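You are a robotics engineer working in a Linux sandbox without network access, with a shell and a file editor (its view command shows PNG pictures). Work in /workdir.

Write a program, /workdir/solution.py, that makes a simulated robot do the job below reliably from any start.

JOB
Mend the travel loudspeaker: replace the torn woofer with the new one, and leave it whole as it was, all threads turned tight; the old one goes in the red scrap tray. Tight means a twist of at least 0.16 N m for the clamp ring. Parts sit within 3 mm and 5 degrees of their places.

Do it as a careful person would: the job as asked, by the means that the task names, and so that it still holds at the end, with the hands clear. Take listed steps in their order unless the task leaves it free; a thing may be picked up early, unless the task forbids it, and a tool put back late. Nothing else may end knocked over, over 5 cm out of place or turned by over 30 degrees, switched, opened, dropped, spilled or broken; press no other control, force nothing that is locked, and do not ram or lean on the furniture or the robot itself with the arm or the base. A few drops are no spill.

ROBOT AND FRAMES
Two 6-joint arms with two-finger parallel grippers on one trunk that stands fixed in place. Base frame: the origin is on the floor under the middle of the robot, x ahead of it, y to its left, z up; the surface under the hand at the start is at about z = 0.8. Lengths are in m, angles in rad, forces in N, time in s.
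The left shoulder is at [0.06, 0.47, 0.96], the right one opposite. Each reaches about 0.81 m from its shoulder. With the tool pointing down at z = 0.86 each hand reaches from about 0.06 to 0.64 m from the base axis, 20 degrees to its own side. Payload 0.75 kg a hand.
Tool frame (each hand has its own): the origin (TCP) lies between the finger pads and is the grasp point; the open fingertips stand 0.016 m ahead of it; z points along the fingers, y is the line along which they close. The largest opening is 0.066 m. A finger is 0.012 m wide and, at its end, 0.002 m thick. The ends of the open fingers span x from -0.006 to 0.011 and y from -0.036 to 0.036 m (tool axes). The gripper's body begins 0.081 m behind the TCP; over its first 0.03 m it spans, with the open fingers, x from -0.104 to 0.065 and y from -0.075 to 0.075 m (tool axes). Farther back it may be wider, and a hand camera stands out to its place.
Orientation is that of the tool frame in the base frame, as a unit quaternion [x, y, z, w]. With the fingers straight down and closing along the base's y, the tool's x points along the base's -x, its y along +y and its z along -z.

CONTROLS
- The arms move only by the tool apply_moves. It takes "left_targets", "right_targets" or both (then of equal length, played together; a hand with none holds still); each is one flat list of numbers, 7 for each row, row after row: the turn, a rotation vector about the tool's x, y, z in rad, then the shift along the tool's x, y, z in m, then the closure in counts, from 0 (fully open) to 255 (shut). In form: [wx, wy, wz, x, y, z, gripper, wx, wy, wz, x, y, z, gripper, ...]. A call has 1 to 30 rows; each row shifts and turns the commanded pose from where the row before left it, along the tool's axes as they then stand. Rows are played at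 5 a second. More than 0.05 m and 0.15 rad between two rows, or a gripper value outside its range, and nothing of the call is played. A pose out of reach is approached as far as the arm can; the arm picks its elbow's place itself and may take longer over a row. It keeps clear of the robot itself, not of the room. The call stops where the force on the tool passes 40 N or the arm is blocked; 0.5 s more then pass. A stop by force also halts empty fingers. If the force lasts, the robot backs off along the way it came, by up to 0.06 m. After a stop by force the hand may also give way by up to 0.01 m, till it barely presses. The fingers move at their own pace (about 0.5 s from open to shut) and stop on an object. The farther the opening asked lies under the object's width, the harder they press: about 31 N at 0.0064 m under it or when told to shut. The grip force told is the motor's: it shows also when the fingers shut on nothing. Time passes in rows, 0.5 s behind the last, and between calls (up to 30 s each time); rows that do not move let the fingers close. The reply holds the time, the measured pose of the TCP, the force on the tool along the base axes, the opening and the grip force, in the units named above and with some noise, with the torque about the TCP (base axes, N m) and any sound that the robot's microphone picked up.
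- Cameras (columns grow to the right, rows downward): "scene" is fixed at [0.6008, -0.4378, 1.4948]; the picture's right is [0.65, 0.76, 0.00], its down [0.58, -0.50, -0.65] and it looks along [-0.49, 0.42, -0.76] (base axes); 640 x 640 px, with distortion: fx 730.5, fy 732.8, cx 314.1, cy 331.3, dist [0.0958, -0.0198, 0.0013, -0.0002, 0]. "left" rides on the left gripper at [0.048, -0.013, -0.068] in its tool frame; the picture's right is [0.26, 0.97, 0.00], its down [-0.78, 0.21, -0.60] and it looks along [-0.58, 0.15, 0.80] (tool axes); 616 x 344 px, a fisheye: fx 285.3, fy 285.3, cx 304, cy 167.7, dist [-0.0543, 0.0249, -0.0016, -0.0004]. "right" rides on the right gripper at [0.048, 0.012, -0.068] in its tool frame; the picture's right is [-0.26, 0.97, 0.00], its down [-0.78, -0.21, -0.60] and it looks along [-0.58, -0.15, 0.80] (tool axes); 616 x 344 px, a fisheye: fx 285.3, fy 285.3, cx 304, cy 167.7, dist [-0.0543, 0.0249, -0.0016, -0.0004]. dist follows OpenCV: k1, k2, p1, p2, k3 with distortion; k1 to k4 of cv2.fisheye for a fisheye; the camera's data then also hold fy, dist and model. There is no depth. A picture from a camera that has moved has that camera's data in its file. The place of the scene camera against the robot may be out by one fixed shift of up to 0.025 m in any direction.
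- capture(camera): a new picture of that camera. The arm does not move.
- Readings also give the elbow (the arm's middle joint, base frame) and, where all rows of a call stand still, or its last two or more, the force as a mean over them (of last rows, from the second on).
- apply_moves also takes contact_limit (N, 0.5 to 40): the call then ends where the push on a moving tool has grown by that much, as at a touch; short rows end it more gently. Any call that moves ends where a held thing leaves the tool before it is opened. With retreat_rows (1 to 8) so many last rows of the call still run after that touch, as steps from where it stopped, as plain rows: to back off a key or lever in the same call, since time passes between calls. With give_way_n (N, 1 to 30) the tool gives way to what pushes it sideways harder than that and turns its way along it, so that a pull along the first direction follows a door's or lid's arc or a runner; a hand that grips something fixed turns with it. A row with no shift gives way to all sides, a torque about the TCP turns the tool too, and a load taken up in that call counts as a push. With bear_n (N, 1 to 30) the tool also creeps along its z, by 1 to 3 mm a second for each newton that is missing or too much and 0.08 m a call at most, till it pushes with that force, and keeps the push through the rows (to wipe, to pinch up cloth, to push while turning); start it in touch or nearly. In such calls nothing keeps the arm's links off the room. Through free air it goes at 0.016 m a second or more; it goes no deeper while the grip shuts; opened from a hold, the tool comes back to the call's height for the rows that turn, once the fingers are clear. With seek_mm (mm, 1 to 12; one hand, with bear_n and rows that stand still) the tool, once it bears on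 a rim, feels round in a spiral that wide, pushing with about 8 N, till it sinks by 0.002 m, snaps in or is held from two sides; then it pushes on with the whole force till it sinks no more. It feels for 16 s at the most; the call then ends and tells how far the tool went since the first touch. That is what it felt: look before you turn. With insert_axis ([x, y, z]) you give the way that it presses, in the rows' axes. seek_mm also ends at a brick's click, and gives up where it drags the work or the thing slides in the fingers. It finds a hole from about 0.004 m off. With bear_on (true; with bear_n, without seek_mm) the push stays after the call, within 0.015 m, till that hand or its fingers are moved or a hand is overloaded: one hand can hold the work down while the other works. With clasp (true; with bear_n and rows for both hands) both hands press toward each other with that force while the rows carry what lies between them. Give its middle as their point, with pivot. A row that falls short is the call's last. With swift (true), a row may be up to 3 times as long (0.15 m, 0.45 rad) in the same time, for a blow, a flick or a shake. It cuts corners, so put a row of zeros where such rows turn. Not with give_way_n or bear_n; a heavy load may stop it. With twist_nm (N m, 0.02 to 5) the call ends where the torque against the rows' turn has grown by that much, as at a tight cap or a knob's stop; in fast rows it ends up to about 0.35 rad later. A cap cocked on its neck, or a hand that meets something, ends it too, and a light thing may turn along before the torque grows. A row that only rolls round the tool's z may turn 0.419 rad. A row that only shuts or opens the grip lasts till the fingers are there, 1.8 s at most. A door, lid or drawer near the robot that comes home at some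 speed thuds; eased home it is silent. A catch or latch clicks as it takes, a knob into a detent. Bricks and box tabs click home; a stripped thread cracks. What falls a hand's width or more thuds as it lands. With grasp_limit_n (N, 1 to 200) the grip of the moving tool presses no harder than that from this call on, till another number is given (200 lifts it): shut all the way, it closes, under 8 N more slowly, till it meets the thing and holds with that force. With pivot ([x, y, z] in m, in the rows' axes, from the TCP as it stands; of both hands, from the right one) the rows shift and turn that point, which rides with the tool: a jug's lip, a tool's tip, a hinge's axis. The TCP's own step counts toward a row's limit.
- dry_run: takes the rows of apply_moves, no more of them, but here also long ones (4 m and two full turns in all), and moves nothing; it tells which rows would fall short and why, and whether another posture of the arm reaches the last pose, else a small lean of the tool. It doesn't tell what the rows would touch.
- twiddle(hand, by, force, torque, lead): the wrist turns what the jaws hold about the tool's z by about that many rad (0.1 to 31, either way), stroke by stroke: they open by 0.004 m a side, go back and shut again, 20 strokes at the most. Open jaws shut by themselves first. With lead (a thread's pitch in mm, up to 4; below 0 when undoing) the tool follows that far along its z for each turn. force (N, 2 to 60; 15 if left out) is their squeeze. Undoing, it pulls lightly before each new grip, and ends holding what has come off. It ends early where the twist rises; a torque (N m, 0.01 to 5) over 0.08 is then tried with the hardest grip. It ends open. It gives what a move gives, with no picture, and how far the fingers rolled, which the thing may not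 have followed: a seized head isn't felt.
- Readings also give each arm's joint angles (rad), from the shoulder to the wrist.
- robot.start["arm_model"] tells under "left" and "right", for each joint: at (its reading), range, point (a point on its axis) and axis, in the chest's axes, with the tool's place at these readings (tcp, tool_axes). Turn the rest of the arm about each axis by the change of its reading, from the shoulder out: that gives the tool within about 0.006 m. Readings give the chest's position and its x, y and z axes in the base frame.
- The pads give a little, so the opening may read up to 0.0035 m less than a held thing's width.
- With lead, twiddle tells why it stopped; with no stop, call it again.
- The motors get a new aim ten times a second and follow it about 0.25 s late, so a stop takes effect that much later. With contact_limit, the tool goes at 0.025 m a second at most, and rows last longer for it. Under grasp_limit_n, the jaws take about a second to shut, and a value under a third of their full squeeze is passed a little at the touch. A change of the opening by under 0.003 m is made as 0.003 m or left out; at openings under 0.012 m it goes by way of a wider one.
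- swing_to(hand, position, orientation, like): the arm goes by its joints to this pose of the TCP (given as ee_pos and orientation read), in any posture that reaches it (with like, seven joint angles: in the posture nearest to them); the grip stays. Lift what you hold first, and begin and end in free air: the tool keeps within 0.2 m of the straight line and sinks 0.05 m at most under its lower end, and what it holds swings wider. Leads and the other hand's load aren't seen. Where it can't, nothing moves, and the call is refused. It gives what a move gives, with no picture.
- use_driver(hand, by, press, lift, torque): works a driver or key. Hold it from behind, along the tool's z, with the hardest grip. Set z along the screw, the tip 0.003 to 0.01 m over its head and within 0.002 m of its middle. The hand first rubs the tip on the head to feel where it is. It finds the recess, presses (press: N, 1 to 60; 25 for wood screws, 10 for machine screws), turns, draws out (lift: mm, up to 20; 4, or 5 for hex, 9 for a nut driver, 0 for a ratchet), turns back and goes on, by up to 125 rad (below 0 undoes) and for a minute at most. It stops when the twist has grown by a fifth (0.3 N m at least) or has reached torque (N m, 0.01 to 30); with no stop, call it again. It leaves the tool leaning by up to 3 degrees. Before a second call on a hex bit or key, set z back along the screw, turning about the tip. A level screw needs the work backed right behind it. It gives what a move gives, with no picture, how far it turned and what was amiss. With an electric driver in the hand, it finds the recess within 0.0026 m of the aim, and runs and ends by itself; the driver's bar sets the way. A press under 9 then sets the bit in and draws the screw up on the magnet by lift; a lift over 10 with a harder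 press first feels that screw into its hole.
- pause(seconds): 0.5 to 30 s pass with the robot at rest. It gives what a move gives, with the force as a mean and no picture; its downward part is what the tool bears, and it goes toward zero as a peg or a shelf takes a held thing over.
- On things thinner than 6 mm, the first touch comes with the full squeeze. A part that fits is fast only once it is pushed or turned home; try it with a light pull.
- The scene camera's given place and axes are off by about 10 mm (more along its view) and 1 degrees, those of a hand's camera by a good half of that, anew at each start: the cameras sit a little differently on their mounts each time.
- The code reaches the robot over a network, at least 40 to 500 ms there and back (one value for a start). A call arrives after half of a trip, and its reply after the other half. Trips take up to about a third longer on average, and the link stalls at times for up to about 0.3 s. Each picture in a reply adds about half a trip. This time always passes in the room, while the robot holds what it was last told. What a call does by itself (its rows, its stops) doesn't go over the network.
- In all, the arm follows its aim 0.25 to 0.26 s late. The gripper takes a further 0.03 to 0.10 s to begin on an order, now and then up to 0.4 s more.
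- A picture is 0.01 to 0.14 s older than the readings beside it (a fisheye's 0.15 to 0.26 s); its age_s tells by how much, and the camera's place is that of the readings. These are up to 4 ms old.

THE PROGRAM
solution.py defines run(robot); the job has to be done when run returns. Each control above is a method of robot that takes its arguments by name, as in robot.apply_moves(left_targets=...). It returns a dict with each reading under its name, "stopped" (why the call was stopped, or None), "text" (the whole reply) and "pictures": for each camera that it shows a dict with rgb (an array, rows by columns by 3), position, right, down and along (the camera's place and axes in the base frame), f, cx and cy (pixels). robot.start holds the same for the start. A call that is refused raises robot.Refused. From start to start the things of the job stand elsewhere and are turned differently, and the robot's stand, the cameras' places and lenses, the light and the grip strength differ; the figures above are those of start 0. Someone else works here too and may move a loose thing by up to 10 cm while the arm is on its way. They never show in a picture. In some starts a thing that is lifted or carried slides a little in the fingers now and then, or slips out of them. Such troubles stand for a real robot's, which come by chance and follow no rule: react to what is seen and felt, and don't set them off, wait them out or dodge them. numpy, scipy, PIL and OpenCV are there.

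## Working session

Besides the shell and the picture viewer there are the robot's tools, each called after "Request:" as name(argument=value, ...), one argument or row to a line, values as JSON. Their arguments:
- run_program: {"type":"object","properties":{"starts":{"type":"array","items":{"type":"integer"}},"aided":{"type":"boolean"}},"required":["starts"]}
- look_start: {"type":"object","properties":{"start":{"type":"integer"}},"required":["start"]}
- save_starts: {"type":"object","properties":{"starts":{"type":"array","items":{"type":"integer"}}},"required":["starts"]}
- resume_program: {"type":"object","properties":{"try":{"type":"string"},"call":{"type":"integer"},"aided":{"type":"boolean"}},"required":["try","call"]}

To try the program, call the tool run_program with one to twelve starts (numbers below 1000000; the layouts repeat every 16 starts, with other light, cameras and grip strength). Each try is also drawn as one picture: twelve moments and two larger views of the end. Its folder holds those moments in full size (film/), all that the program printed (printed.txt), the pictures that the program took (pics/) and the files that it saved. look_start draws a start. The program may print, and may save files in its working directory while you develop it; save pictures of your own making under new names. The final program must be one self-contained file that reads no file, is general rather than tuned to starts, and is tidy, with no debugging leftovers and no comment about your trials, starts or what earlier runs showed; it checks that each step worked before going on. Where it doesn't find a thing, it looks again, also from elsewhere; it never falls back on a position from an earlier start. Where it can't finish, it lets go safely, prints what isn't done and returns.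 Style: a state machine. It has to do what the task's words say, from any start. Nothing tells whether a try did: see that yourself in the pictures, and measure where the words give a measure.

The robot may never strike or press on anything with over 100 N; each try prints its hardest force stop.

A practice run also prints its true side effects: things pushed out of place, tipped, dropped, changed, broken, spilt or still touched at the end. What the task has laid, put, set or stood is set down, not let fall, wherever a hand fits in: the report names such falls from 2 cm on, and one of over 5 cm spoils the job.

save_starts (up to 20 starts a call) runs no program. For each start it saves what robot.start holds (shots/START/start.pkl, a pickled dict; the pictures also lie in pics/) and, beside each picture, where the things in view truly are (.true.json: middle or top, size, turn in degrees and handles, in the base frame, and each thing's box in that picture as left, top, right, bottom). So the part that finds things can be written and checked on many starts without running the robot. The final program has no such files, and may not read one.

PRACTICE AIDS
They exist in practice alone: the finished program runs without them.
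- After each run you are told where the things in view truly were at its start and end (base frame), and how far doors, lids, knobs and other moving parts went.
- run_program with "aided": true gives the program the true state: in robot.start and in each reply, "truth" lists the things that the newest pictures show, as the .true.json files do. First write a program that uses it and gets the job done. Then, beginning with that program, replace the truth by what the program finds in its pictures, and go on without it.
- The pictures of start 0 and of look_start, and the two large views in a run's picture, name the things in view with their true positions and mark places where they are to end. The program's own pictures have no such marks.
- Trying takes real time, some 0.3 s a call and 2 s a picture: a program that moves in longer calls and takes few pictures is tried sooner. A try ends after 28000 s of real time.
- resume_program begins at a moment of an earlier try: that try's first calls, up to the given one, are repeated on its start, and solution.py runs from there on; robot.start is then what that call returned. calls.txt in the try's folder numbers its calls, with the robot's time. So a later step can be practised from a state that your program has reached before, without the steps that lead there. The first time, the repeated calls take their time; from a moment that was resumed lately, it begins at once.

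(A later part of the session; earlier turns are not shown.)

```bash
cd /workdir; cat dev/src/00_head* dev/src/10_geometry*; cat dev/build.sh dev/footer.py
```

```text
"""Replaces the woofer of a travel loudspeaker, as a state machine (see Repair, at the end).

The arms' readings are off by millimetres and degrees, so every step is aimed by the hand cameras:
the speaker's case serves as the landmark from which the errors of the readings are learned.
"""
from collections import Counter
from dataclasses import dataclass
from enum import Enum
from functools import cached_property

import cv2
import numpy as np
from scipy import ndimage
from scipy.spatial.transform import Rotation

TABLE = 0.8
# ---------------------------------------------------------------- poses

X, Y, Z = np.eye(3)


def turn(vector):
    return Rotation.from_rotvec(np.array(vector, float)).as_matrix()


def turn_vector(matrix):
    return Rotation.from_matrix(matrix).as_rotvec()


def unit(vector):
    return vector / (np.linalg.norm(vector, axis=-1, keepdims=True) + 1e-12)


def pose(place=(0, 0, 0), axes=None):
    out = np.eye(4)
    out[:3, 3] = place
    if axes is not None:
        out[:3, :3] = axes
    return out


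def flat_pose(x, y, z, yaw=0.0):
    return pose((x, y, z), turn(Z * yaw))


def yaw_of(frame):
    return np.arctan2(frame[1, 0] - frame[0, 1], frame[0, 0] + frame[1, 1])


def tilt_of(frame):
    return np.arccos(np.clip(frame[2, 2], -1, 1))


def levelled(frame):
    return flat_pose(*frame[:3, 3], yaw_of(frame))


def placed(point, axes, local):
    """The frame with these axes whose own point `local` lies at `point`."""
    return pose(point - axes @ local, axes)


def inverse(frame):
    return pose(-frame[:3, :3].T @ frame[:3, 3], frame[:3, :3].T)


def apply(frame, points):
    return np.asarray(points) @ frame[:3, :3].T + frame[:3, 3]


def nudge(frame, step):
    """The frame shifted by step[:3] and turned about its origin by step[3:], in outer axes."""
    return pose(frame[:3, 3] + step[:3], turn(step[3:]) @ frame[:3, :3])


def shifted(frame, shift):
    return pose(frame[:3, 3] + shift, frame[:3, :3])


def gap(target, frame):
    """The step that nudges frame onto target."""
    return np.r_[target[:3, 3] - frame[:3, 3], turn_vector(target[:3, :3] @ frame[:3, :3].T)]


def apart(first, second):
    """The distance between two places as seen from above."""
    return np.linalg.norm((np.asarray(first)[..., :2] - np.asarray(second)[..., :2]), axis=-1)


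def wrap(angle, period=2 * np.pi):
    return (angle + period / 2) % period - period / 2


def circle(count):
    angles = np.arange(count) * 2 * np.pi / count
    return np.c_[np.cos(angles), np.sin(angles), np.zeros(count)]


# ---------------------------------------------------------------- arm kinematics

UPPER_ARM = np.array([0.0595, 0.0, 0.3])
FOREARM = 0.3
WRIST_TO_TCP = 0.2
JOINT_LOW = np.array([-3.054, -1.815, 0.196, -3.054, -1.832, -3.054])
JOINT_HIGH = np.array([3.054, 1.221, 3.106, 3.054, 2.199, 3.054])


def about_y(angle):
    c, s = np.cos(angle), np.sin(angle)
    return np.array([[c, 0, s], [0, 1, 0], [-s, 0, c]])


def about_z(angle):
    c, s = np.cos(angle), np.sin(angle)
    return np.array([[c, -s, 0], [s, c, 0], [0, 0, 1]])


class Chain:
    """One arm's geometry. All joints count about +z or +y, whichever the side."""

    def __init__(self, shoulder):
        self.shoulder = np.array(shoulder)

    def links(self, q):
        """Tool pose, and a point on and the direction of each joint's axis."""
        base = about_z(q[0])
        upper = base @ about_y(q[1])
        fore = upper @ about_y(q[2])
        rolled = fore @ about_z(q[3])
        hand = rolled @ about_y(q[4]) @ about_z(q[5])
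        elbow = self.shoulder + upper @ UPPER_ARM
        wrist = elbow + fore[:, 2] * FOREARM
        points = np.array([self.shoulder, self.shoulder, elbow, wrist, wrist, wrist])
        axes = np.array([Z, base[:, 1], base[:, 1], fore[:, 2], rolled[:, 1], hand[:, 2]])
        return pose(wrist + hand[:, 2] * WRIST_TO_TCP, hand), points, axes

    def forward(self, q):
        return self.links(q)[0]

    def jacobian(self, q, point=None):
        tool, points, axes = self.links(q)
        point = tool[:3, 3] if point is None else point
        return np.vstack([np.cross(axes, point - points).T, axes.T])

    def solve(self, tool, near=None):
        """Elbow-up joint angles, in the wrist posture nearest to `near`; None beyond reach."""
        reach = tool[:3, 3] - tool[:3, 2] * WRIST_TO_TCP - self.shoulder
        distance, upper = np.linalg.norm(reach), np.linalg.norm(UPPER_ARM)
        bend = (distance ** 2 - upper ** 2 - FOREARM ** 2) / (2 * upper * FOREARM)
        if abs(bend) >= 1:
            return None
        bend, offset = np.arccos(bend), np.arctan2(UPPER_ARM[0], UPPER_ARM[2])
        waist = np.arctan2(reach[1], reach[0])
        lean = (np.arctan2(np.hypot(*reach[:2]), reach[2]) - offset
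                - np.arctan2(FOREARM * np.sin(bend), upper + FOREARM * np.cos(bend)))
        elbow = bend + offset
        hand = (about_z(waist) @ about_y(lean + elbow)).T @ tool[:3, :3]
        roll, pitch = np.arctan2(hand[1, 2], hand[0, 2]), np.arccos(np.clip(hand[2, 2], -1, 1))
        spin = np.arctan2(hand[2, 1], -hand[2, 0])
        if abs(wrap(roll - (0.0 if near is None else near[3]))) > np.pi / 2:
            roll, pitch, spin = wrap(roll + np.pi), -pitch, wrap(spin + np.pi)
        q = np.array([waist, lean, elbow, roll, pitch, spin])
        return q if near is None else near + wrap(q - near)


def joint_room(q):
    """How far the nearest joint is from the end of its range."""
    return -1.0 if q is None else min((q - JOINT_LOW).min(), (JOINT_HIGH - q).min())
#!/bin/bash
# build.sh -> final (no footer);  build.sh dbg -> with footer;  build.sh dev/eN.py -> experiment + footer;  CK=file.pkl embeds a checkpoint
cd /workdir
if [ -z "$1" ]; then cat dev/src/*.py > solution.py
elif [ "$1" = dbg ]; then cat dev/src/*.py dev/footer.py > solution.py
else cat dev/src/*.py "$@" dev/footer.py > solution.py; fi
if [ -n "$CK" ]; then echo "_STATE = '$(base64 -w0 $CK)'" >> solution.py; fi
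python3 -m py_compile solution.py


# ---- development logging only
import pickle as _pickle, time as _time, traceback as _tb
np.set_printoptions(precision=1, suppress=True, linewidth=220)
_U = np.array([1e3, 1e3, 1e3, 57.3, 57.3, 57.3])
_dbg = open('dbg.txt', 'w'); _LOG = []; _NOW = {'truth': {}, 'n': 0, 'pic': 0, 't': 0}
def D(*a): print(f"[{_NOW['n']} p{_NOW['pic']} t{_NOW['t']:.0f}]", *a, file=_dbg, flush=True)
def TR():
    T = _NOW['truth']
    return ' | '.join(f"{n.split()[-1 if n[0] in 'trc' and 'woofer' not in n else 0]} {np.round(np.array(T[n]['centre']) * 1e3).astype(int)} y{T[n]['yaw']:.0f} t{T[n]['tilt']}" for n in ('travel loudspeaker', 'round grille', 'clamp ring', 'torn woofer', 'new woofer') if n in T)
class _Proxy:
    def __init__(s, r): s.r = r; s.start = r.start; s.Refused = r.Refused; s.note(r.start)
    def note(s, rep):
        if rep.get('truth'): _NOW['truth'] = {t['name']: t for t in rep['truth'] if 'centre' in t}
    def __getattr__(s, m):
        def call(**k):
            rep = getattr(s.r, m)(**k); _NOW['n'] += 1; s.note(rep); _NOW['t'] = rep.get('t', _NOW['t'])
            if m == 'capture': _NOW['pic'] += 1
            small = {a: b for a, b in rep.items() if a != 'pictures'}
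            small['pictures'] = {c: {a: b for a, b in p.items() if a != 'rgb'} for c, p in rep.get('pictures', {}).items()}
            _LOG.append((m, k, small))
            odd = [l for l in rep['text'].split('\n') if not l.startswith(('left_', 'right_', 'chest', 't:', 'taken')) and 'joints allow' not in l]
            odd = [l for l in odd if not l.startswith('stops so far')]
            if odd: D('  >>', m, odd)
            return rep
        return call
_VIEWS = []
_look = Arm.look
def _look2(s):
    v = _look(s); _VIEWS.append((_NOW['pic'], s.name, v.frame, s.tool(), s.opening, _NOW['truth'])); return v
Arm.look = _look2
_learn = Cell.learn
def _learn2(s, arm, seen):
    m = gap(seen.frame, s.case); r = _learn(s, arm, seen)
    D('learn', arm.name, seen.support, round(seen.share, 2), 'miss', m * _U, 'rest', gap(r, s.case) * _U, 'case', s.case[:2, 3] * 1e3, round(np.degrees(yaw_of(s.case)), 1), 'err', np.degrees(arm.error[:6]), arm.error[6:] * 1e3); return r
Cell.learn = _learn2
_settle = Arm.settle
def _settle2(s, tool, *a, **k):
    n = _NOW['n']; r = _settle(s, tool, *a, **k); D('settle', s.name, _NOW['n'] - n, r, gap(s.tool(), tool) * _U); return r
Arm.settle = _settle2
class _P(_pickle.Pickler):
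    def persistent_id(s, o):
        if isinstance(o, _Proxy): return 'robot'
        if isinstance(o, type) and globals().get(o.__name__) is o and o.__module__ == __name__: return o.__name__
class _UP(_pickle.Unpickler):
    def persistent_load(s, k): return s.robot if k == 'robot' else globals()[k]
def CK(obj, name):
    with open(f"ck_{_NOW['n']:04d}_{name}.pkl", 'wb') as f: _P(f).dump((obj, dict(_NOW)))
def LOAD(robot):
    import base64, io
    u = _UP(io.BytesIO(base64.b64decode(_STATE))); u.robot = robot; obj, now = u.load(); _NOW.update(now); _NOW['pic'] = 0; return obj
_run = run
def run(robot):
    try: _run(_Proxy(robot))
    except Exception: D(_tb.format_exc()); raise
    finally: _pickle.dump((_LOG, _VIEWS), open('log.pkl', 'wb'))
```

```bash
cd /workdir; cat dev/src/20_vision*
```

```text
# ---------------------------------------------------------------- pictures

class View:
    """One picture, with the pose of its camera."""

    def __init__(self, picture, frame=None):
        self.rgb = np.asarray(picture["rgb"], np.float32)
        self.focal = np.array([picture["f"], picture.get("fy", picture["f"])])
        self.centre = np.array([picture["cx"], picture["cy"]])
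        self.dist = np.array(picture.get("dist", np.zeros(5)), float)
        self.fisheye = picture.get("model") == "fisheye"
        if frame is None:
            u, _, v = np.linalg.svd(np.array([picture["right"], picture["down"], picture["along"]]).T)
            frame = pose(picture["position"], u @ v)
        self.frame = frame

    def pixels(self, points):
        local = (points - self.frame[:3, 3]) @ self.frame[:3, :3]
        k, flat = self.dist, local[..., :2]
        if self.fisheye:
            radius = np.hypot(flat[..., 0], flat[..., 1]) + 1e-12
            angle = np.minimum(np.arctan2(radius, local[..., 2]), 1.6)
            a2 = angle * angle
            plane = flat * (angle * (1 + a2 * (k[0] + a2 * (k[1] + a2 * (k[2] + a2 * k[3])))) / radius)[..., None]
        else:
            a, b = np.moveaxis(np.clip(flat / np.maximum(local[..., 2:], 1e-3), -1, 1), -1, 0)
            r2 = a * a + b * b
            scale = 1 + r2 * (k[0] + r2 * (k[1] + r2 * k[4]))
            plane = np.stack([a * scale + 2 * k[2] * a * b + k[3] * (r2 + 2 * a * a),
                              b * scale + k[2] * (r2 + 2 * b * b) + 2 * k[3] * a * b], -1)
        return plane * self.focal + self.centre

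    def rays(self, pixels):
        plane = (np.asarray(pixels, float) - self.centre) / self.focal
        bent = np.linalg.norm(plane, axis=-1, keepdims=True) + 1e-12
        true, k = bent, self.dist
        for _ in range(8):
            t2 = true * true
            tail = k[2] + t2 * k[3] if self.fisheye else k[4]
            true = bent / (1 + t2 * (k[0] + t2 * (k[1] + t2 * tail)))
        angle = true if self.fisheye else np.arctan(true)
        return np.concatenate([plane / bent * np.sin(angle), np.cos(angle)], -1) @ self.frame[:3, :3].T

    def on_level(self, pixels, height):
        """Where the pixels' rays meet the level plane at that height."""
        rays = self.rays(pixels)
        return self.frame[:3, 3] + rays * (height - self.frame[2, 3]) / np.minimum(rays[..., 2:], -1e-3)

    def shows(self, pixels, margin=3):
        rows, columns = self.rgb.shape[:2]
        u, v = pixels[..., 0], pixels[..., 1]
        inside = (u > margin) & (v > margin) & (u < columns - 1 - margin) & (v < rows - 1 - margin)
        return inside & (np.hypot(u - self.centre[0], v - self.centre[1]) < 295) if self.fisheye else inside

    @cached_property
    def colour(self):
        """The picture with its colour cast taken out, scaled so that the bench top is about 1."""
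        pixels = self.rgb[::3, ::3].reshape(-1, 3)
        pale = pixels[np.ptp(pixels, axis=1) < 0.25 * pixels.max(1)]
        level = np.percentile(pale.mean(1), 88)
        unclipped = pale[(pale.mean(1) > 0.7 * level) & (pale.max(1) < 250)]
        cast = np.median(unclipped / unclipped.mean(1, keepdims=True), axis=0) if len(unclipped) > 50 else 1.0
        return (self.rgb / (cast * max(level, 110.0))).astype(np.float32)

    @cached_property
    def grey(self):
        return self.colour.mean(2)

    @cached_property
    def smooth(self):
        return np.moveaxis(cv2.GaussianBlur(self.colour, (0, 0), 0.9), -1, 0)

    @cached_property
    def teal(self):
        r, g, b = self.smooth
        top = np.maximum(g, b) + 0.05
        return ramp((np.minimum(g, b) - r) / top, 0.12, 0.24) * ramp((b - g) / top, 0.3, 0.2)

    @cached_property
    def pale(self):
        return (1 - self.teal) * ramp(self.smooth[0], 0.2, 0.4)

    def warm(self, low, high):
        """Where the hue lies between low and high, on a scale from red (0) to yellow (1)."""
        r, g, b = self.smooth
        hue = (g - b) / np.maximum(r - b, 0.02)
        return ramp((r - b) / (r + 0.06), 0.2, 0.36) * ramp(hue, low - 0.05, low + 0.05) * ramp(hue, high + 0.05, high - 0.05)

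    @cached_property
    def red(self):
        return self.warm(-0.3, 0.2)

    @cached_property
    def orange(self):
        return self.warm(0.25, 0.69)

    @cached_property
    def yellow(self):
        return self.warm(0.66, 1.1)

    @cached_property
    def neutral(self):
        return ramp(np.ptp(self.smooth, axis=0) / (self.smooth.max(0) + 0.08), 0.26, 0.16)

    @cached_property
    def warmth(self):
        return self.colour[..., 0] - self.colour[..., 2]

    @cached_property
    def shade(self):
        """Brightness on a scale on which an edge is as steep in shadow as in light."""
        return 0.4 * np.log(self.grey + 0.04)


def ramp(value, zero, one):
    return np.clip((value - zero) / (one - zero), 0, 1)


def sample(image, pixels, order=1):
    return ndimage.map_coordinates(image, [pixels[..., 1], pixels[..., 0]], order=order, cval=0.0)


def grid(*axes):
    return np.stack(np.meshgrid(*axes, indexing="ij"), -1).reshape(-1, len(axes))


def span(half, step):
    count = int(np.ceil(half / step - 1e-9))
    return np.arange(-count, count + 1) * step


def spread(xy, z, tilt, yaw):
    """Standard deviations of a pose, from metres and degrees."""
    return np.r_[xy, xy, z, np.radians([tilt, tilt, yaw])]


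# ---------------------------------------------------------------- fitting outlines to edges

@dataclass
class Contour:
    """Points on an edge of a thing. Along `outward` the image `rise` steps up;
    the images `inner` and `outer` tell where the two sides look right."""
    points: np.ndarray
    along: np.ndarray
    outward: np.ndarray
    rise: np.ndarray
    inner: np.ndarray
    outer: np.ndarray
    contrast: float = 0.0       # the step that a search asks for, where the two sides alone don't tell


@dataclass
class Sighting:
    frame: np.ndarray
    covariance: np.ndarray
    support: int
    share: float


def edge_matches(view, frame, contour, reach):
    """For each contour point that finds its edge: the point, the edge's normal and pixel."""
    points = apply(frame, contour.points)
    pixels = view.pixels(points)
    along = unit(view.pixels(points + contour.along @ frame[:3, :3].T * 1e-4) - pixels)
    normal = along[:, ::-1] * [1, -1]
    outward = view.pixels(points + contour.outward @ frame[:3, :3].T * 1e-4) - pixels
    normal *= np.sign((normal * outward).sum(1, keepdims=True))
    offsets = span(reach + 1, 0.25)
    line = pixels[:, None] + normal[:, None] * offsets[:, None]
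    profile = sum(sample(contour.rise, line + along[:, None] * side) for side in (-1, 0, 1)) / 3
    step, offsets, line = profile[:, 8:] - profile[:, :-8], offsets[4:-4], line[:, 4:-4]
    score = step * view.shows(line, 4) * (1 - 0.3 * (offsets / reach) ** 2)
    score *= sample(contour.inner, line - normal[:, None] * 2.5) * sample(contour.outer, line + normal[:, None] * 2.5)
    best, rows = score.argmax(1), np.arange(len(points))
    peak = np.clip(step - 0.6 * step[rows, best, None], 0, None) * (abs(offsets - offsets[best, None]) < 1.8)
    offset = (peak * offsets).sum(1) / (peak.sum(1) + 1e-9)
    found = (score[rows, best] > 0.05) & (abs(offset) < reach - 0.6)
    return points[found], normal[found], (pixels + normal * offset[:, None])[found], view.shows(pixels, 5).sum()


def adjust(view, frame, prior, deviation, points, normals, pixels, cutoff, bleed=0.19):
    """Robust Gauss-Newton steps that bring the points onto their pixels, along the normals.
    Bright bleeds into dark by about `bleed` pixels; how much exactly is fitted too."""
    local, extra = apply(inverse(frame), points), 0.0
    firmness = np.r_[deviation, bleed + 1e-6] ** -2.0
    for _ in range(4):
        points = apply(frame, local)
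        seen = view.pixels(points)
        miss = ((pixels - seen) * normals).sum(1) + bleed - extra
        slope = np.stack([((view.pixels(points + axis * 1e-5) - seen) * normals).sum(1) / 1e-5
                          for axis in (X, Y, Z)], 1)
        rows = np.c_[slope, np.cross(points - frame[:3, 3], slope), np.ones(len(points))]
        weight = np.clip(1 - (miss / cutoff) ** 2, 0, None) ** 2 / max(0.7, cutoff / 3) ** 2
        covariance = np.linalg.inv(rows.T @ (rows * weight[:, None]) + np.diag(firmness))
        step = covariance @ (rows.T @ (weight * miss) + np.r_[gap(prior, frame), -extra] * firmness)
        frame, extra = nudge(frame, step[:6]), extra + step[6]
    return frame, covariance[:6, :6], miss


def fit_outline(view, start, outline, deviation, reaches=(7, 5, 3.5, 2.5, 2.5), prior=None):
    """Fit the pose of a thing whose visible contours are given by outline(view, frame)."""
    frame = start
    for reach in reaches:
        matches = [edge_matches(view, frame, contour, reach) for contour in outline(view, frame)]
        points, normals, pixels = (np.concatenate([match[i] for match in matches]) for i in range(3))
        if len(points) < 12:
            return None
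        frame, covariance, miss = adjust(view, frame, start if prior is None else prior, deviation,
                                         points, normals, pixels, max(1.4, 1.4 * (reach - 1.5)))
    support = int((abs(miss) < 1.1).sum())
    return Sighting(frame, covariance, support, support / max(1, sum(match[3] for match in matches)))


def search_outline(view, frames, outline, shifts, width):
    """The best of the frames, each tried at all shifts, by how right both sides of the contours look."""
    best = (-1.0, None)
    for frame in frames:
        score = 0.0
        for contour in outline(view, frame):
            points, outward = contour.points[::3], contour.outward[::3] * width
            inner, outer = (view.pixels(apply(frame, points + side * outward) + shifts[:, None]) for side in (-1, 1))
            right = sample(contour.inner, inner, 0) * sample(contour.outer, outer, 0)
            if contour.contrast:
                right *= ramp(sample(contour.rise, outer, 0) - sample(contour.rise, inner, 0), 0, contour.contrast)
            score = score + right.sum(1)
        if score.max() > best[0]:
            best = (score.max(), shifted(frame, shifts[score.argmax()]))
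    return best[1]


def behind(eye, points, frame, radius, low, high):
    """Which points a cylinder on the frame's z axis hides from the eye."""
    back = inverse(frame)
    points, eye = apply(back, points), apply(back, eye)
    ray = eye - points
    rise = np.where(abs(ray[:, 2]) < 1e-6, 1e-6, ray[:, 2])
    ends = np.sort(np.clip([(low - points[:, 2]) / rise, (high - points[:, 2]) / rise], 0, 1), axis=0)
    nearest = np.clip(-(points[:, :2] * ray[:, :2]).sum(1) / ((ray[:, :2] ** 2).sum(1) + 1e-12), *ends)
    return (ends[1] > ends[0]) & (np.linalg.norm(points[:, :2] + nearest[:, None] * ray[:, :2], axis=1) < radius)


# ---------------------------------------------------------------- the hand camera against its fingers

# Straight edges of a finger (x, distance outward from the pad's face, z): tip, inner edge, outer ridge.
FINGER_EDGES = np.array([[[8.43, 0.01, 16.04], [-1.17, -0.14, 15.74]],
                         [[-1.15, -0.13, 16.0], [-19.76, 5.13, -35.08]],
                         [[8.48, 1.83, 16.04], [16.75, 19.78, -24.93]]]) * 1e-3
FINGER_SAMPLES = (np.linspace(0.2, 0.8, 9), np.linspace(0.04, 0.85, 30), np.linspace(0.08, 0.8, 24))
FINGER_OUTWARD = (Z, -X - Y, X + Y)


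def finger_outline(opening):
    points, along, outward = [], [], []
    for mirror in ([1, 1, 1], [1, -1, 1]):
        for edge, shares, normal in zip(FINGER_EDGES, FINGER_SAMPLES, FINGER_OUTWARD):
            first, last = (edge + Y * opening / 2) * mirror
            points.append(first + shares[:, None] * (last - first))
            along.append(np.tile(unit(last - first), (len(shares), 1)))
            outward.append(np.tile(unit(normal * mirror), (len(shares), 1)))
    points, along, outward = map(np.concatenate, (points, along, outward))
    return lambda view, frame: [Contour(points, along, outward, view.grey,
                                        ramp(view.grey, 0.42, 0.25), ramp(view.grey, 0.25, 0.5))]


def find_mount(pictures, nominal, opening):
    """The camera's pose in the tool frame, from the black fingers against changing backgrounds."""
    view = View(pictures[0], nominal)
    view.grey = np.max([View(picture, nominal).grey for picture in pictures], axis=0)
    outline = finger_outline(opening)
    tool = search_outline(view, [pose()], outline, grid(*[span(0.022, 0.0015)] * 3), 0.0015)
    tool = search_outline(view, [tool], outline, grid(*[span(0.002, 0.0005)] * 3), 0.0008)
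    seen = fit_outline(view, tool, outline, spread(0.01, 0.01, 0.6, 0.6))
    return inverse(seen.frame) @ nominal if seen and seen.share > 0.7 else None
```

```bash
cd /workdir; cat dev/src/30_things*
```

```text
# ---------------------------------------------------------------- the loudspeaker's case
# Its frame stands on the bench under the woofer's axis, with x toward the label.

CASE_ENDS = (-0.035, 0.097)
CASE_HALF_WIDTH = 0.031
CASE_CORNER = 0.0092
CASE_TOP = 0.042
CASE_BEVEL = 0.0018
CASE_FOOT = 0.005
LABEL = (0.035, 0.093, -0.008, 0.026)
CASE_MIDDLE = X * 0.031


def rounded_rim(x0, x1, half_width, corner):
    """Points round a rectangle with rounded corners, and their outward normals."""
    x0, x1, y = x0 + corner, x1 - corner, half_width - corner
    corners = np.array([[x1, y, 0], [x0, y, 0], [x0, -y, 0], [x1, -y, 0]])
    cores, normals = [], []
    for index in range(4):
        first, last = corners[index], corners[(index + 1) % 4]
        for share in np.linspace(0, 1, 8)[1:-1]:
            cores.append(first)
            normals.append(about_z((index + share) * np.pi / 2)[:, 0])
        for share in np.linspace(0, 1, int(np.linalg.norm(last - first) / 0.0024)):
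            cores.append(first + share * (last - first))
            normals.append(about_z((index + 1) * np.pi / 2)[:, 0])
    return np.array(cores) + np.array(normals) * corner, np.array(normals)


def label_rim():
    x0, x1, y0, y1 = LABEL
    corners = np.array([[x1, y1, CASE_TOP], [x0, y1, CASE_TOP], [x0, y0, CASE_TOP], [x1, y0, CASE_TOP]])
    points, normals = [], []
    for index, count in enumerate((30, 18, 30, 18)):
        first, last = corners[index], corners[(index + 1) % 4]
        points.append(first + np.linspace(0.06, 0.94, count)[:, None] * (last - first))
        normals.append(np.tile(np.cross(Z, unit(last - first)), (count, 1)))
    return np.concatenate(points), np.concatenate(normals)


def case_outline(screens=()):
    """The case's silhouette and its label's border, less what the cylinders in `screens` hide."""
    rim, rim_normals = rounded_rim(*CASE_ENDS, CASE_HALF_WIDTH, CASE_CORNER)
    label, label_normals = label_rim()

    def outline(view, frame):
        eye = apply(inverse(frame), view.frame[:3, 3])
        aside = ((eye - rim) * rim_normals).sum(1)
        slope = np.arctan2(np.maximum(-aside, 0), eye[2] - CASE_TOP)[:, None]
        top = rim + Z * CASE_TOP + CASE_BEVEL * ((np.cos(slope) - 1) * rim_normals + (np.sin(slope) - 1) * Z)
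        points = np.r_[np.where(aside[:, None] > 0, rim + Z * CASE_FOOT, top), label]
        normals = np.r_[rim_normals, label_normals]
        hidden = behind(eye, points, pose(), 0.031, CASE_TOP + 0.002, 0.065)
        for screen, radius, low, high in screens:
            hidden |= behind(eye, points, inverse(frame) @ screen, radius, low, high)
        points, normals = points[~hidden], normals[~hidden]
        return [Contour(points, np.cross(Z, normals), normals, view.colour[..., 0], view.teal, view.pale)]
    return outline


def turned_about(frame, point, yaw):
    return frame @ pose(point) @ flat_pose(0, 0, 0, yaw) @ pose(-point)


def search_case(view, guess, reach, height, yaw, screens=()):
    """Find the case within about `reach`, `height` (m) and `yaw` (rad) of the guess."""
    outline = case_outline(screens)
    frames = [turned_about(guess, CASE_MIDDLE, angle) for angle in span(yaw, 0.09)]
    shifts = grid(span(reach, 0.005), span(reach, 0.005), span(height, 0.012))
    frame = search_outline(view, frames, outline, shifts, 0.004)
    frames = [turned_about(frame, CASE_MIDDLE, angle) for angle in span(0.06, 0.03)]
    shifts = grid(span(0.006, 0.0015), span(0.006, 0.0015), span(min(height, 0.008), 0.004))
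    return search_outline(view, frames, outline, shifts, 0.0018)


def find_case(view, screens=()):
    """The case anywhere in the picture, from its teal patches."""
    patches = cv2.morphologyEx((view.teal > 0.5).astype(np.uint8), cv2.MORPH_CLOSE, np.ones((7, 7)))
    _, _, stats, centres = cv2.connectedComponentsWithStats(patches)
    found = []
    for index in 1 + np.argsort(-stats[1:, cv2.CC_STAT_AREA])[:5]:
        place = view.on_level(centres[index], TABLE + 0.03)
        if stats[index, cv2.CC_STAT_AREA] < 150 or not in_work_area(place):
            continue
        guess = flat_pose(*place[:2], TABLE) @ pose(-CASE_MIDDLE)
        start = search_case(view, guess, 0.04, 0.0, np.pi, screens)
        seen = fit_outline(view, start, case_outline(screens), spread(0.02, 0.02, 1.5, 8))
        if seen and seen.support >= 70:
            found.append(seen)
    return max(found, key=lambda seen: seen.support, default=None)


def in_work_area(place):
    return 0.12 < place[0] < 0.75 and abs(place[1]) < 0.55


# ---------------------------------------------------------------- the loose parts
# Their frames stand at the middle of their top face.

@dataclass(frozen=True)
class Part:
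    name: str
    radius: float
    height: float
    seat: float = 0.0       # the height of its top over the bench, when it is in its place
    grip: float = 0.0       # how far below its top the fingertips take it


GRILLE = Part("grille", 0.029, 0.0205, 0.0625, 0.0165)
RING = Part("clamp ring", 0.0255, 0.016, 0.059, 0.012)
TORN = Part("torn woofer", 0.02, 0.025, 0.056, 0.0055)
NEW = Part("new woofer", 0.02, 0.025, 0.056, 0.0065)
TRAY = Part("scrap tray", 0.05, 0.024)
NECK = Part("neck", 0.022, 0.006, 0.048, 0.0045)
TRAY_FLOOR = 0.004
THREAD_LENGTH = 0.0045
THREAD_PITCH = 0.0015
ROUND = circle(72)


def facing(view, frame, points, normals):
    """Which points of an upright wall face the camera."""
    return ((apply(inverse(frame), view.frame[:3, 3]) - points) * normals).sum(1) > 0


def wall_outline(view, frame, rim, normals, depth, *images):
    """A wall's silhouette: its top edge on the far side, its foot on the near side."""
    points = rim - Z * depth * facing(view, frame, rim, normals)[:, None]
    return Contour(points, np.cross(Z, normals), normals, *images)


def circle_outline(radius, depth, *images, normals=ROUND):
    return Contour(normals * radius - Z * depth, np.cross(Z, normals), normals, *images)


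def ring_outline(view, frame):
    contours = [wall_outline(view, frame, ROUND * RING.radius, ROUND, 0.015, -view.warmth, view.orange, 1 - view.orange)]
    near = facing(view, frame, ROUND * 0.0172, ROUND)
    if near.any():
        contours.append(circle_outline(0.0172, 0.0, view.warmth, 1 - view.orange, view.orange, normals=ROUND[near]))
    return contours


def new_outline(view, frame):
    return [circle_outline(0.014, 0.0015, -view.warmth, view.yellow, 1 - view.yellow)]


def torn_outline(view, frame):
    return [circle_outline(0.0168, 0.0005, -view.shade, view.neutral, ramp(view.grey, 0.36, 0.26), 0.15)]


def tray_outline(view, frame):
    rim, normals = rounded_rim(-TRAY.radius, TRAY.radius, TRAY.radius, 0.008)
    return [wall_outline(view, frame, rim, normals, TRAY.height - 0.002, -view.warmth, view.red, 1 - view.red)]


OUTLINES = {RING: ring_outline, NEW: new_outline, TORN: torn_outline, TRAY: tray_outline}


def see_part(view, part, guess, reach, height=0.001, tilt=1.0):
    """The part within `reach` of the guess, at about its height (m) and tilt (degrees); or None."""
    if part is GRILLE:
        return see_grille(view, guess, reach)
    outline, start = OUTLINES[part], guess
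    turns, fine = (span(np.pi / 4, 0.13), 0.003) if part is TRAY else ([0.0], 0.0015)
    for wide, step, width in ((reach, 2.4 * fine, 1.4 * fine), (min(reach, 0.006), 0.8 * fine, fine)):
        shifts = grid(span(wide, step), span(wide, step), span(2 * height, 0.005) if height > 0.002 else [0.0])
        shifts = shifts[view.shows(view.pixels(start[:3, 3] + shifts), -20)]
        if not len(shifts):
            return None
        start = search_outline(view, [start @ flat_pose(0, 0, 0, yaw) for yaw in turns], outline, shifts, width)
        turns = np.array(turns)[abs(np.array(turns)) < 0.01]
    best = None
    for shift in np.r_[[0 * X], circle(4) * 0.003]:
        frame = shifted(start, shift)
        seen = fit_outline(view, frame, outline, spread(0.01, height, tilt, 10), prior=pose([*frame[:2, 3], guess[2, 3]], frame[:3, :3]))
        if seen and (not best or seen.support > best.support):
            best = seen
        if best and best.share > 0.8:
            break
    return best if best and best.support >= 36 and best.share > 0.55 else None


def spot_part(view, part, height):
    """Sightings of the part anywhere in the picture, standing upright with its top at that height."""
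    if part is GRILLE:
        blue = view.colour[..., 2]
        marks = cv2.blur(cv2.morphologyEx(blue, cv2.MORPH_BLACKHAT, np.ones((7, 7))) * view.neutral, (15, 15)) > 0.07
    elif part is TORN:
        marks = cv2.morphologyEx(view.grey, cv2.MORPH_BLACKHAT, np.ones((81, 81))) * view.neutral > 0.3
    else:
        marks = {RING: view.orange, NEW: view.yellow, TRAY: view.red}[part] > 0.5
    _, _, stats, centres = cv2.connectedComponentsWithStats(marks.astype(np.uint8))
    found = []
    for index in 1 + np.argsort(-stats[1:, cv2.CC_STAT_AREA])[:12]:
        place = view.on_level(centres[index], height)
        size = (part.radius * view.focal[0] / np.linalg.norm(place - view.frame[:3, 3])) ** 2 * np.pi
        if in_work_area(place) and 0.12 < stats[index, cv2.CC_STAT_AREA] / size < 3:
            found.append(see_part(view, part, pose(place), 0.8 * part.radius))
    return sorted(filter(None, found), key=lambda seen: -seen.support)


# ---------------------------------------------------------------- the grille's holes

HOLE_PITCH = 0.0042
HOLE_REACH = 5.8
SIXTH = np.exp(1j * np.pi / 3)
LATTICE = grid(np.arange(-14, 15), np.arange(-14, 15)) @ [1, SIXTH]


def dark_spots(view):
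    blue = view.rgb[..., 2]
    around = cv2.morphologyEx(blue, cv2.MORPH_CLOSE, cv2.getStructuringElement(cv2.MORPH_ELLIPSE, (11, 11)))
    depth = ndimage.gaussian_filter((around - blue) / (around + 12), 0.5)
    peaks = np.argwhere((depth == ndimage.maximum_filter(depth, 5)) & (depth > 0.22))
    spots, window = peaks[:, ::-1].astype(float), grid(span(3, 0.5), span(3, 0.5))
    window = window[np.linalg.norm(window, axis=1) <= 3]
    for _ in range(4):
        values = sample(depth, spots[:, None] + window)
        weight = np.clip(values - 0.5 * values.max(1, keepdims=True), 1e-9, None)
        spots += weight @ window / weight.sum(1, keepdims=True)
    return spots[view.shows(spots, 4)]


def number_holes(places):
    """Lattice coordinates of spots given as complex places, and which spots lie on the lattice."""
    steps = places[:, None] - places
    close = (abs(steps) > 0.55 * HOLE_PITCH) & (abs(steps) < 1.4 * HOLE_PITCH)
    order = (close * (steps / (abs(steps) + 1e-9)) ** 6).sum(1)
    order = (abs(steps) < 2.5 * HOLE_PITCH) @ order
    seed = abs(order).argmax()
    if abs(order[seed]) < 25:
        return None
    near = abs(steps[seed]) < 2.5 * HOLE_PITCH
    guess = (places - places[seed]) / (abs(steps)[near][close[near]].mean() * np.exp(1j * np.angle(order[seed]) / 6))
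    x, y = guess.real, guess.imag
    for radius in (1.9, 3.2, 5, 8, 12):
        numbers = LATTICE[abs(guess[:, None] - LATTICE).argmin(1)]
        good = (abs(guess - numbers) < 0.28) & (abs(numbers) < radius)
        terms = np.stack([x * 0 + 1, x, y] + ([x * x, x * y, y * y] if radius > 4 else []), 1)
        guess = terms @ np.linalg.lstsq(terms[good], numbers[good], rcond=None)[0]
    good = (abs(guess - numbers) < 0.2) & ((close & good).sum(1) >= 2)
    counts = (abs(numbers[good, None] - LATTICE) < HOLE_REACH).sum(0)
    if np.sort(counts)[-2] > counts.max() - 2:
        return None
    numbers = numbers - LATTICE[counts.argmax()]
    return numbers, good & (abs(numbers) < HOLE_REACH)


def see_grille(view, guess, reach=0.025):
    """The grille's pose from its holes, at the one of its six equal turns nearest the guess."""
    spots = dark_spots(view)
    back = inverse(guess)
    eye, rays = apply(back, view.frame[:3, 3]), view.rays(spots) @ back[:3, :3].T
    places = (eye + rays * eye[2] / np.maximum(-rays[:, 2:], 1e-3))[:, :2] @ [1, 1j]
    near = abs(places) < HOLE_REACH * HOLE_PITCH + reach
    numbered = number_holes(places[near]) if near.sum() >= 40 else None
    if numbered is None:
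        return None
    numbers, good = numbered
    numbers, places, spots = numbers[good], places[near][good], spots[near][good]
    scale, middle = np.polyfit(numbers, places, 1)
    numbers = numbers * np.exp(1j * (np.angle(scale) - wrap(np.angle(scale), np.pi / 3))) * HOLE_PITCH
    holes = np.repeat(np.c_[numbers.real, numbers.imag, np.zeros(len(numbers))], 2, axis=0)
    frame = guess @ flat_pose(middle.real, middle.imag, 0, wrap(np.angle(scale), np.pi / 3))
    for cutoff in (40, 4, 1.2):
        frame, covariance, miss = adjust(view, frame, frame, spread(1, 1, 90, 90), apply(frame, holes),
                                         np.tile(np.eye(2), (len(spots), 1)), np.repeat(spots, 2, axis=0), cutoff, 0.0)
    support = int((np.linalg.norm(miss.reshape(-1, 2), axis=1) < 0.7).sum())
    return Sighting(frame, covariance / 16, support, support / 121) if support >= 50 else None
```

```bash
cd /workdir; cat dev/src/40_arm* dev/src/45_space*
```

```text
# ---------------------------------------------------------------- the arms

FRICTION_BAND = np.array([2.5, 18.5, 4.5, 2.5, 4.5, 3.0]) * 1e-3   # how far a joint trails its aim
LEAST_STEP = np.array([1.5, 3.0, 2.0, 2.0, 2.0, 6.0]) * 1e-3
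STIFFNESS = np.array([130.0, 150.0, 370.0, 40.0, 95.0, 40.0])      # N m per rad
WRIST_ROLL = np.eye(6)[5]
WIDEST = 0.066


class Trouble(Exception):
    """A step did not work; the job goes on from what is then seen."""


class Arm:
    """One arm: its readings, the error of those readings, and moves that allow for joint friction."""

    def __init__(self, robot, name, start):
        self.robot, self.name = robot, name
        self.side = 1 if name == "left" else -1
        self.signs = np.array([-self.side, 1, 1, -self.side, 1, -self.side])
        shoulder = np.array(start["arm_model"][name]["point"][1]) @ np.array(start["chest axes"])
        self.chain = Chain(shoulder + start["chest position"])
        self.error = np.zeros(9)        # joint offsets, then a shift of the whole arm
        self.other = None
        self.closure = 0.0
        self.heard = ""
        self.read(start)
        self.aim = self.q.copy()
        self.stated_mount = inverse(self.chain.forward(self.q)) @ View(start["pictures"][name]).frame
        self.mount = self.stated_mount

    def read(self, reply):
        self.q = np.delete(reply[self.name + "_joint angles"], 2) * self.signs
        self.refine(pose(reply[self.name + "_ee_pos"], Rotation.from_quat(reply[self.name + "_orientation"]).as_matrix()))
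        self.opening = reply[self.name + "_grip_width"]
        self.force = np.array(reply[self.name + "_force"])
        self.torque = np.array(reply[self.name + "_ft_torque"])

    def refine(self, read_tool):
        """The stated tool pose is steadier than the stated joint angles."""
        weight = np.array([1, 1, 1, 0.2, 0.2, 0.2])
        rows = self.chain.jacobian(self.q) * weight[:, None]
        miss = gap(read_tool, self.chain.forward(self.q)) * weight
        self.q = self.q + np.linalg.solve(rows.T @ rows + 1e-4 * np.eye(6), rows.T @ miss)

    def tool(self, q=None):
        """Where the tool truly is at these joint readings."""
        return shifted(self.chain.forward((self.q if q is None else q) + self.error[:6]), self.error[6:])

    def joints_for(self, tool, near=None):
        """The joint readings at which the tool truly has that pose, or None."""
        q = self.chain.solve(shifted(tool, -self.error[6:]), None if near is None else near + self.error[:6])
        return None if q is None else q - self.error[:6]

    def sag(self, q):
        lever = np.linalg.norm((self.chain.forward(q)[:3, 3] - self.chain.shoulder)[:2])
        return np.array([0, 0.047 * lever, 0.007, 0, 0, 0])

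    def picture(self):
        picture = self.robot.capture(camera=self.name)["pictures"][self.name]
        self.refine(View(picture).frame @ inverse(self.stated_mount))
        return picture

    def look(self):
        picture = self.picture()
        return View(picture, self.tool() @ self.mount)

    def command(self, method, **arguments):
        reply = getattr(self.robot, method)(**arguments)
        self.read(reply)
        self.other.read(reply)
        self.heard += str(reply.get("heard") or "")
        return reply

    def relax(self):
        """Command the pose at which the arm is at rest where it stands."""
        aim = self.q - self.sag(self.q)
        if joint_room(aim) < 0.02:
            aim = np.clip(aim, JOINT_LOW + 0.02, JOINT_HIGH - 0.02)
        tool = self.chain.forward(aim)
        self.command("swing_to", hand=self.name, position=tool[:3, 3].tolist(),
                     orientation=Rotation.from_matrix(tool[:3, :3]).as_quat().tolist(),
                     like=np.insert(aim * self.signs, 2, 0.0).tolist())
        self.aim = aim

    def play(self, aims, rest=0, **options):
        """Send the commanded pose through these joint aims; tells whether the twist limit ended the move."""
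        aims = list(aims) + [aims[-1]] * rest
        rows, last, ends = [], self.aim, []
        for aim in aims:
            step = gap(self.chain.forward(aim), self.chain.forward(last))
            count = int(max(np.linalg.norm(step[:3]) / 0.045, abs(aim - last).max() / 0.14, np.linalg.norm(step[3:]) / 0.14)) + 1
            if np.allclose(aim[:5], last[:5], rtol=0, atol=1e-9):
                count = int(abs(aim[5] - last[5]) / 0.3) + 1
            ends += list(np.linspace(last, aim, count + 1)[1:])
            last = aim
        for first, second in zip([self.aim] + ends, ends):
            step = inverse(self.chain.forward(first)) @ self.chain.forward(second)
            rows.append([*turn_vector(step[:3, :3]), *step[:3, 3], self.closure])
        for index in range(0, len(rows), 30):
            targets = {self.name + "_targets": np.ravel(rows[index:index + 30]).tolist()}
            reply = self.command("apply_moves", **targets, **options)
            self.aim = ends[index:index + 30][-1]
            if reply["stopped"] or "out of reach" in reply["text"]:
                self.relax()
                if "torque" in (reply["stopped"] or ""):
                    return True
                raise Trouble(f"the {self.name} arm was stopped: {reply['stopped'] or 'out of reach'}")
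        return False

    def follow(self, path, rest=0):
        """Take the joints along the path, each aimed ahead by the band in which friction holds it."""
        lead, last, aims = np.zeros(6), self.q, []
        for q in path:
            moves = abs(q - last) > LEAST_STEP
            lead, last = np.where(moves, np.sign(q - last) * FRICTION_BAND, lead), np.where(moves, q, last)
            if not aims and len(path) > 1:
                aims.append(self.q + lead - self.sag(self.q))
            aims.append(q + lead - self.sag(q))
        self.play(aims, rest)

    def line(self, tool, step=0.02, start=None):
        """Joint readings along a straight way to that pose, or None where the arm can't follow it."""
        q = self.q if start is None else start
        first = self.tool(q)
        way = gap(tool, first)
        count = int(max(np.linalg.norm(way[:3]) / step, np.linalg.norm(way[3:]) / 0.12)) + 1
        path = []
        for share in np.linspace(0, 1, count + 1)[1:]:
            q = self.joints_for(nudge(first, way * share), q)
            if joint_room(q) < 0.02:
                return None
            path.append(q)
        return path

    def move(self, tool, step=0.02, rest=0):
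        path = self.line(tool, step)
        if path is None:
            raise Trouble(f"the {self.name} arm can't reach its next pose")
        self.follow(path, rest)

    def settle(self, tool, across=0.0006, height=0.0012, tries=8):
        """Move to the pose and trim, with as few joints as will do, until the tool is there."""
        self.move(tool, rest=1)
        allowed = np.r_[across, across, height, np.radians([0.8, 0.8, 1.5])]
        lead, last = np.zeros(6), np.zeros(6)
        for _ in range(tries):
            miss = gap(tool, self.tool()) / allowed
            if max(np.hypot(*miss[:2]), abs(miss[2]), np.hypot(*miss[3:5]), abs(miss[5])) < 1:
                return True
            step = self.trim(self.chain.jacobian(self.q + self.error[:6]) / allowed[:, None], miss)
            lead = np.where(step * last > 0, lead + 0.6 * step, 0.8 * np.sign(step) * FRICTION_BAND)
            self.play([self.q + step + lead - self.sag(self.q)], rest=1)
            last = step
        return False

    @staticmethod
    def trim(rows, miss):
        """The joint step that best makes up the miss, given that each joint it moves adds its own scatter."""
        def outcome(used):
            step = np.zeros(6)
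            step[used] = np.linalg.lstsq(rows[:, used], miss, rcond=None)[0]
            return ((rows @ step - miss) ** 2).sum() + 0.4 * ((rows * LEAST_STEP)[:, used] ** 2).sum(), step
        choices = grid(*[[False, True]] * 6)[1:]
        return min(map(outcome, choices), key=lambda found: found[0])[1]

    def set_opening(self, opening, force=200):
        self.closure = float(np.clip(255 * (1 - opening / WIDEST), 0, 255))
        self.play([self.aim], grasp_limit_n=force)

    def grip(self):
        """Shut the fingers softly, so that they centre what they meet, and then firmly."""
        self.set_opening(0.0, force=4)
        self.play([self.aim], rest=1, grasp_limit_n=200)

    def release(self):
        self.push(0 * Z)
        self.set_opening(WIDEST)

    def holds(self, part):
        return self.closure > 0 and abs(self.opening + 0.0015 - 2 * part.radius) < 0.003

    def push(self, force, point=None, rest=1):
        """Make the tool, which something holds where it is, push with that force."""
        load = self.chain.jacobian(self.q + self.error[:6], point)[:3].T @ force / STIFFNESS
        self.play([self.q - self.sag(self.q) + load], rest)

    def roll_to(self, angle):
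        self.play([self.aim + WRIST_ROLL * (angle - self.q[5])], rest=1)

    def screw(self, centre, angle, step=0.13, **options):
        """Turn the hand clockwise about the upright through `centre`, keeping up its push."""
        tool, q, aims = self.tool(), self.q, []
        for turned in np.linspace(0, angle, int(abs(angle) / step) + 2)[1:]:
            q = self.joints_for(pose(centre) @ flat_pose(0, 0, 0, -turned) @ pose(-centre) @ tool, q)
            if joint_room(q) < 0.02:
                raise Trouble(f"the {self.name} arm can't follow the turn")
            aims.append(self.aim + q - self.q)
        return self.play(aims, rest=1, **options)


# ---------------------------------------------------------------- room for the hands

TIP = np.array([0.0037, 0.0, 0.016])
TIP_CORNERS = np.array([[-0.001, 0.0, 0.016], [0.0085, 0.0, 0.016]])
HEADINGS = np.radians(np.arange(0, 360, 15))


@dataclass
class Solid:
    """An upright block with rounded corners."""
    owner: object
    frame: np.ndarray
    half: tuple
    corner: float
    top: float

    def distance(self, points):
        """How far the points are from its outline, as seen from above."""
        local = apply(inverse(self.frame), points)[..., :2]
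        return np.linalg.norm(np.maximum(abs(local) - self.half, 0), axis=-1) - self.corner


def hand_balls(opening, camera):
    """Balls (x, y, z, radius) that cover the hand, in the tool frame; the four near the fingertips come last."""
    half = opening / 2
    body = [(0, -0.05, -0.105, 0.032), (0, 0, -0.105, 0.036), (0, 0.05, -0.105, 0.032), (0, 0, -0.155, 0.04),
            (0, 0, -0.205, 0.042), (-0.075, 0, -0.12, 0.038), (camera[0] + 0.006, camera[1], camera[2] - 0.008, 0.018)]
    finger = [(0.002, 0.016, -0.058, 0.027), (0.002, 0.009, -0.027, 0.016), (0.003, 0.004, -0.006, 0.009),
              (0.0037, 0.001, 0.011, 0.005)]
    return np.array(body + [(x, side * (half + y), z, r) for x, y, z, r in finger for side in (-1, 1)])


def arm_balls(arm, q, opening):
    tool, points, _ = arm.chain.links(q + arm.error[:6])
    balls = hand_balls(opening, arm.mount[:3, 3])
    links = np.r_[np.linspace(points[1], points[2], 5), np.linspace(points[2], points[3], 6)[1:-1]]
    centres = np.r_[links, apply(tool, balls[:, :3])] + arm.error[6:]
    return np.c_[centres, np.r_[np.full(len(links), 0.045), balls[:, 3]]]


def ball_gap(first, second):
    """The least gap between two sets of balls; either may be a stack of sets."""
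    offsets = first[..., :, None, :] - second[..., None, :, :]
    radii = first[..., :, None, 3] + second[..., None, :, 3]
    return (np.linalg.norm(offsets[..., :3], axis=-1) - radii).min((-1, -2))


def solid_gap(balls, solids):
    gaps = [np.hypot(np.maximum(solid.distance(balls[:, :3]), 0), np.maximum(balls[:, 2] - solid.top, 0)) for solid in solids]
    return (np.min(gaps, axis=0) - balls[:, 3]).min()


def lift_needed(balls, solids, floor, margin):
    """How far the balls must rise to be above the floor, and clear of the solids by the margin."""
    lift = floor + balls[:, 3] - balls[:, 2]
    for solid in solids:
        overlap = (balls[:, 3] + margin) ** 2 - np.maximum(solid.distance(balls[:, :3]), 0) ** 2
        lift = np.maximum(lift, np.where(overlap > 0, solid.top + np.sqrt(abs(overlap)) - balls[:, 2], 0))
    return max(lift.max(), 0.0)


def hand_axes(heading, lean):
    """Fingers down and closing level, their tips leaning toward the heading."""
    return about_z(heading) @ about_y(np.pi - lean)


def heading_of(tool):
    return np.arctan2(-tool[0, 1], tool[1, 1])


def lowest_corner(axes):
    return TIP_CORNERS[(TIP_CORNERS @ axes[2]).argmin()]


def grasp_pose(part, top, axes, across=0.003):
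    """The tool's pose when it holds the part whose top is at `top`, `across` along the pads' width."""
    pad = np.array([across, 0.0, TIP[2] - part.grip / 2])
    return placed(top - Z * (part.grip + (lowest_corner(axes) - pad) @ axes[2]), axes, pad)


def posture_ok(q, margin=0.1):
    return joint_room(q) > margin and q[2] > JOINT_LOW[2] + 0.3 and q[4] > 0.3 and abs(q[3]) < 1.5
```

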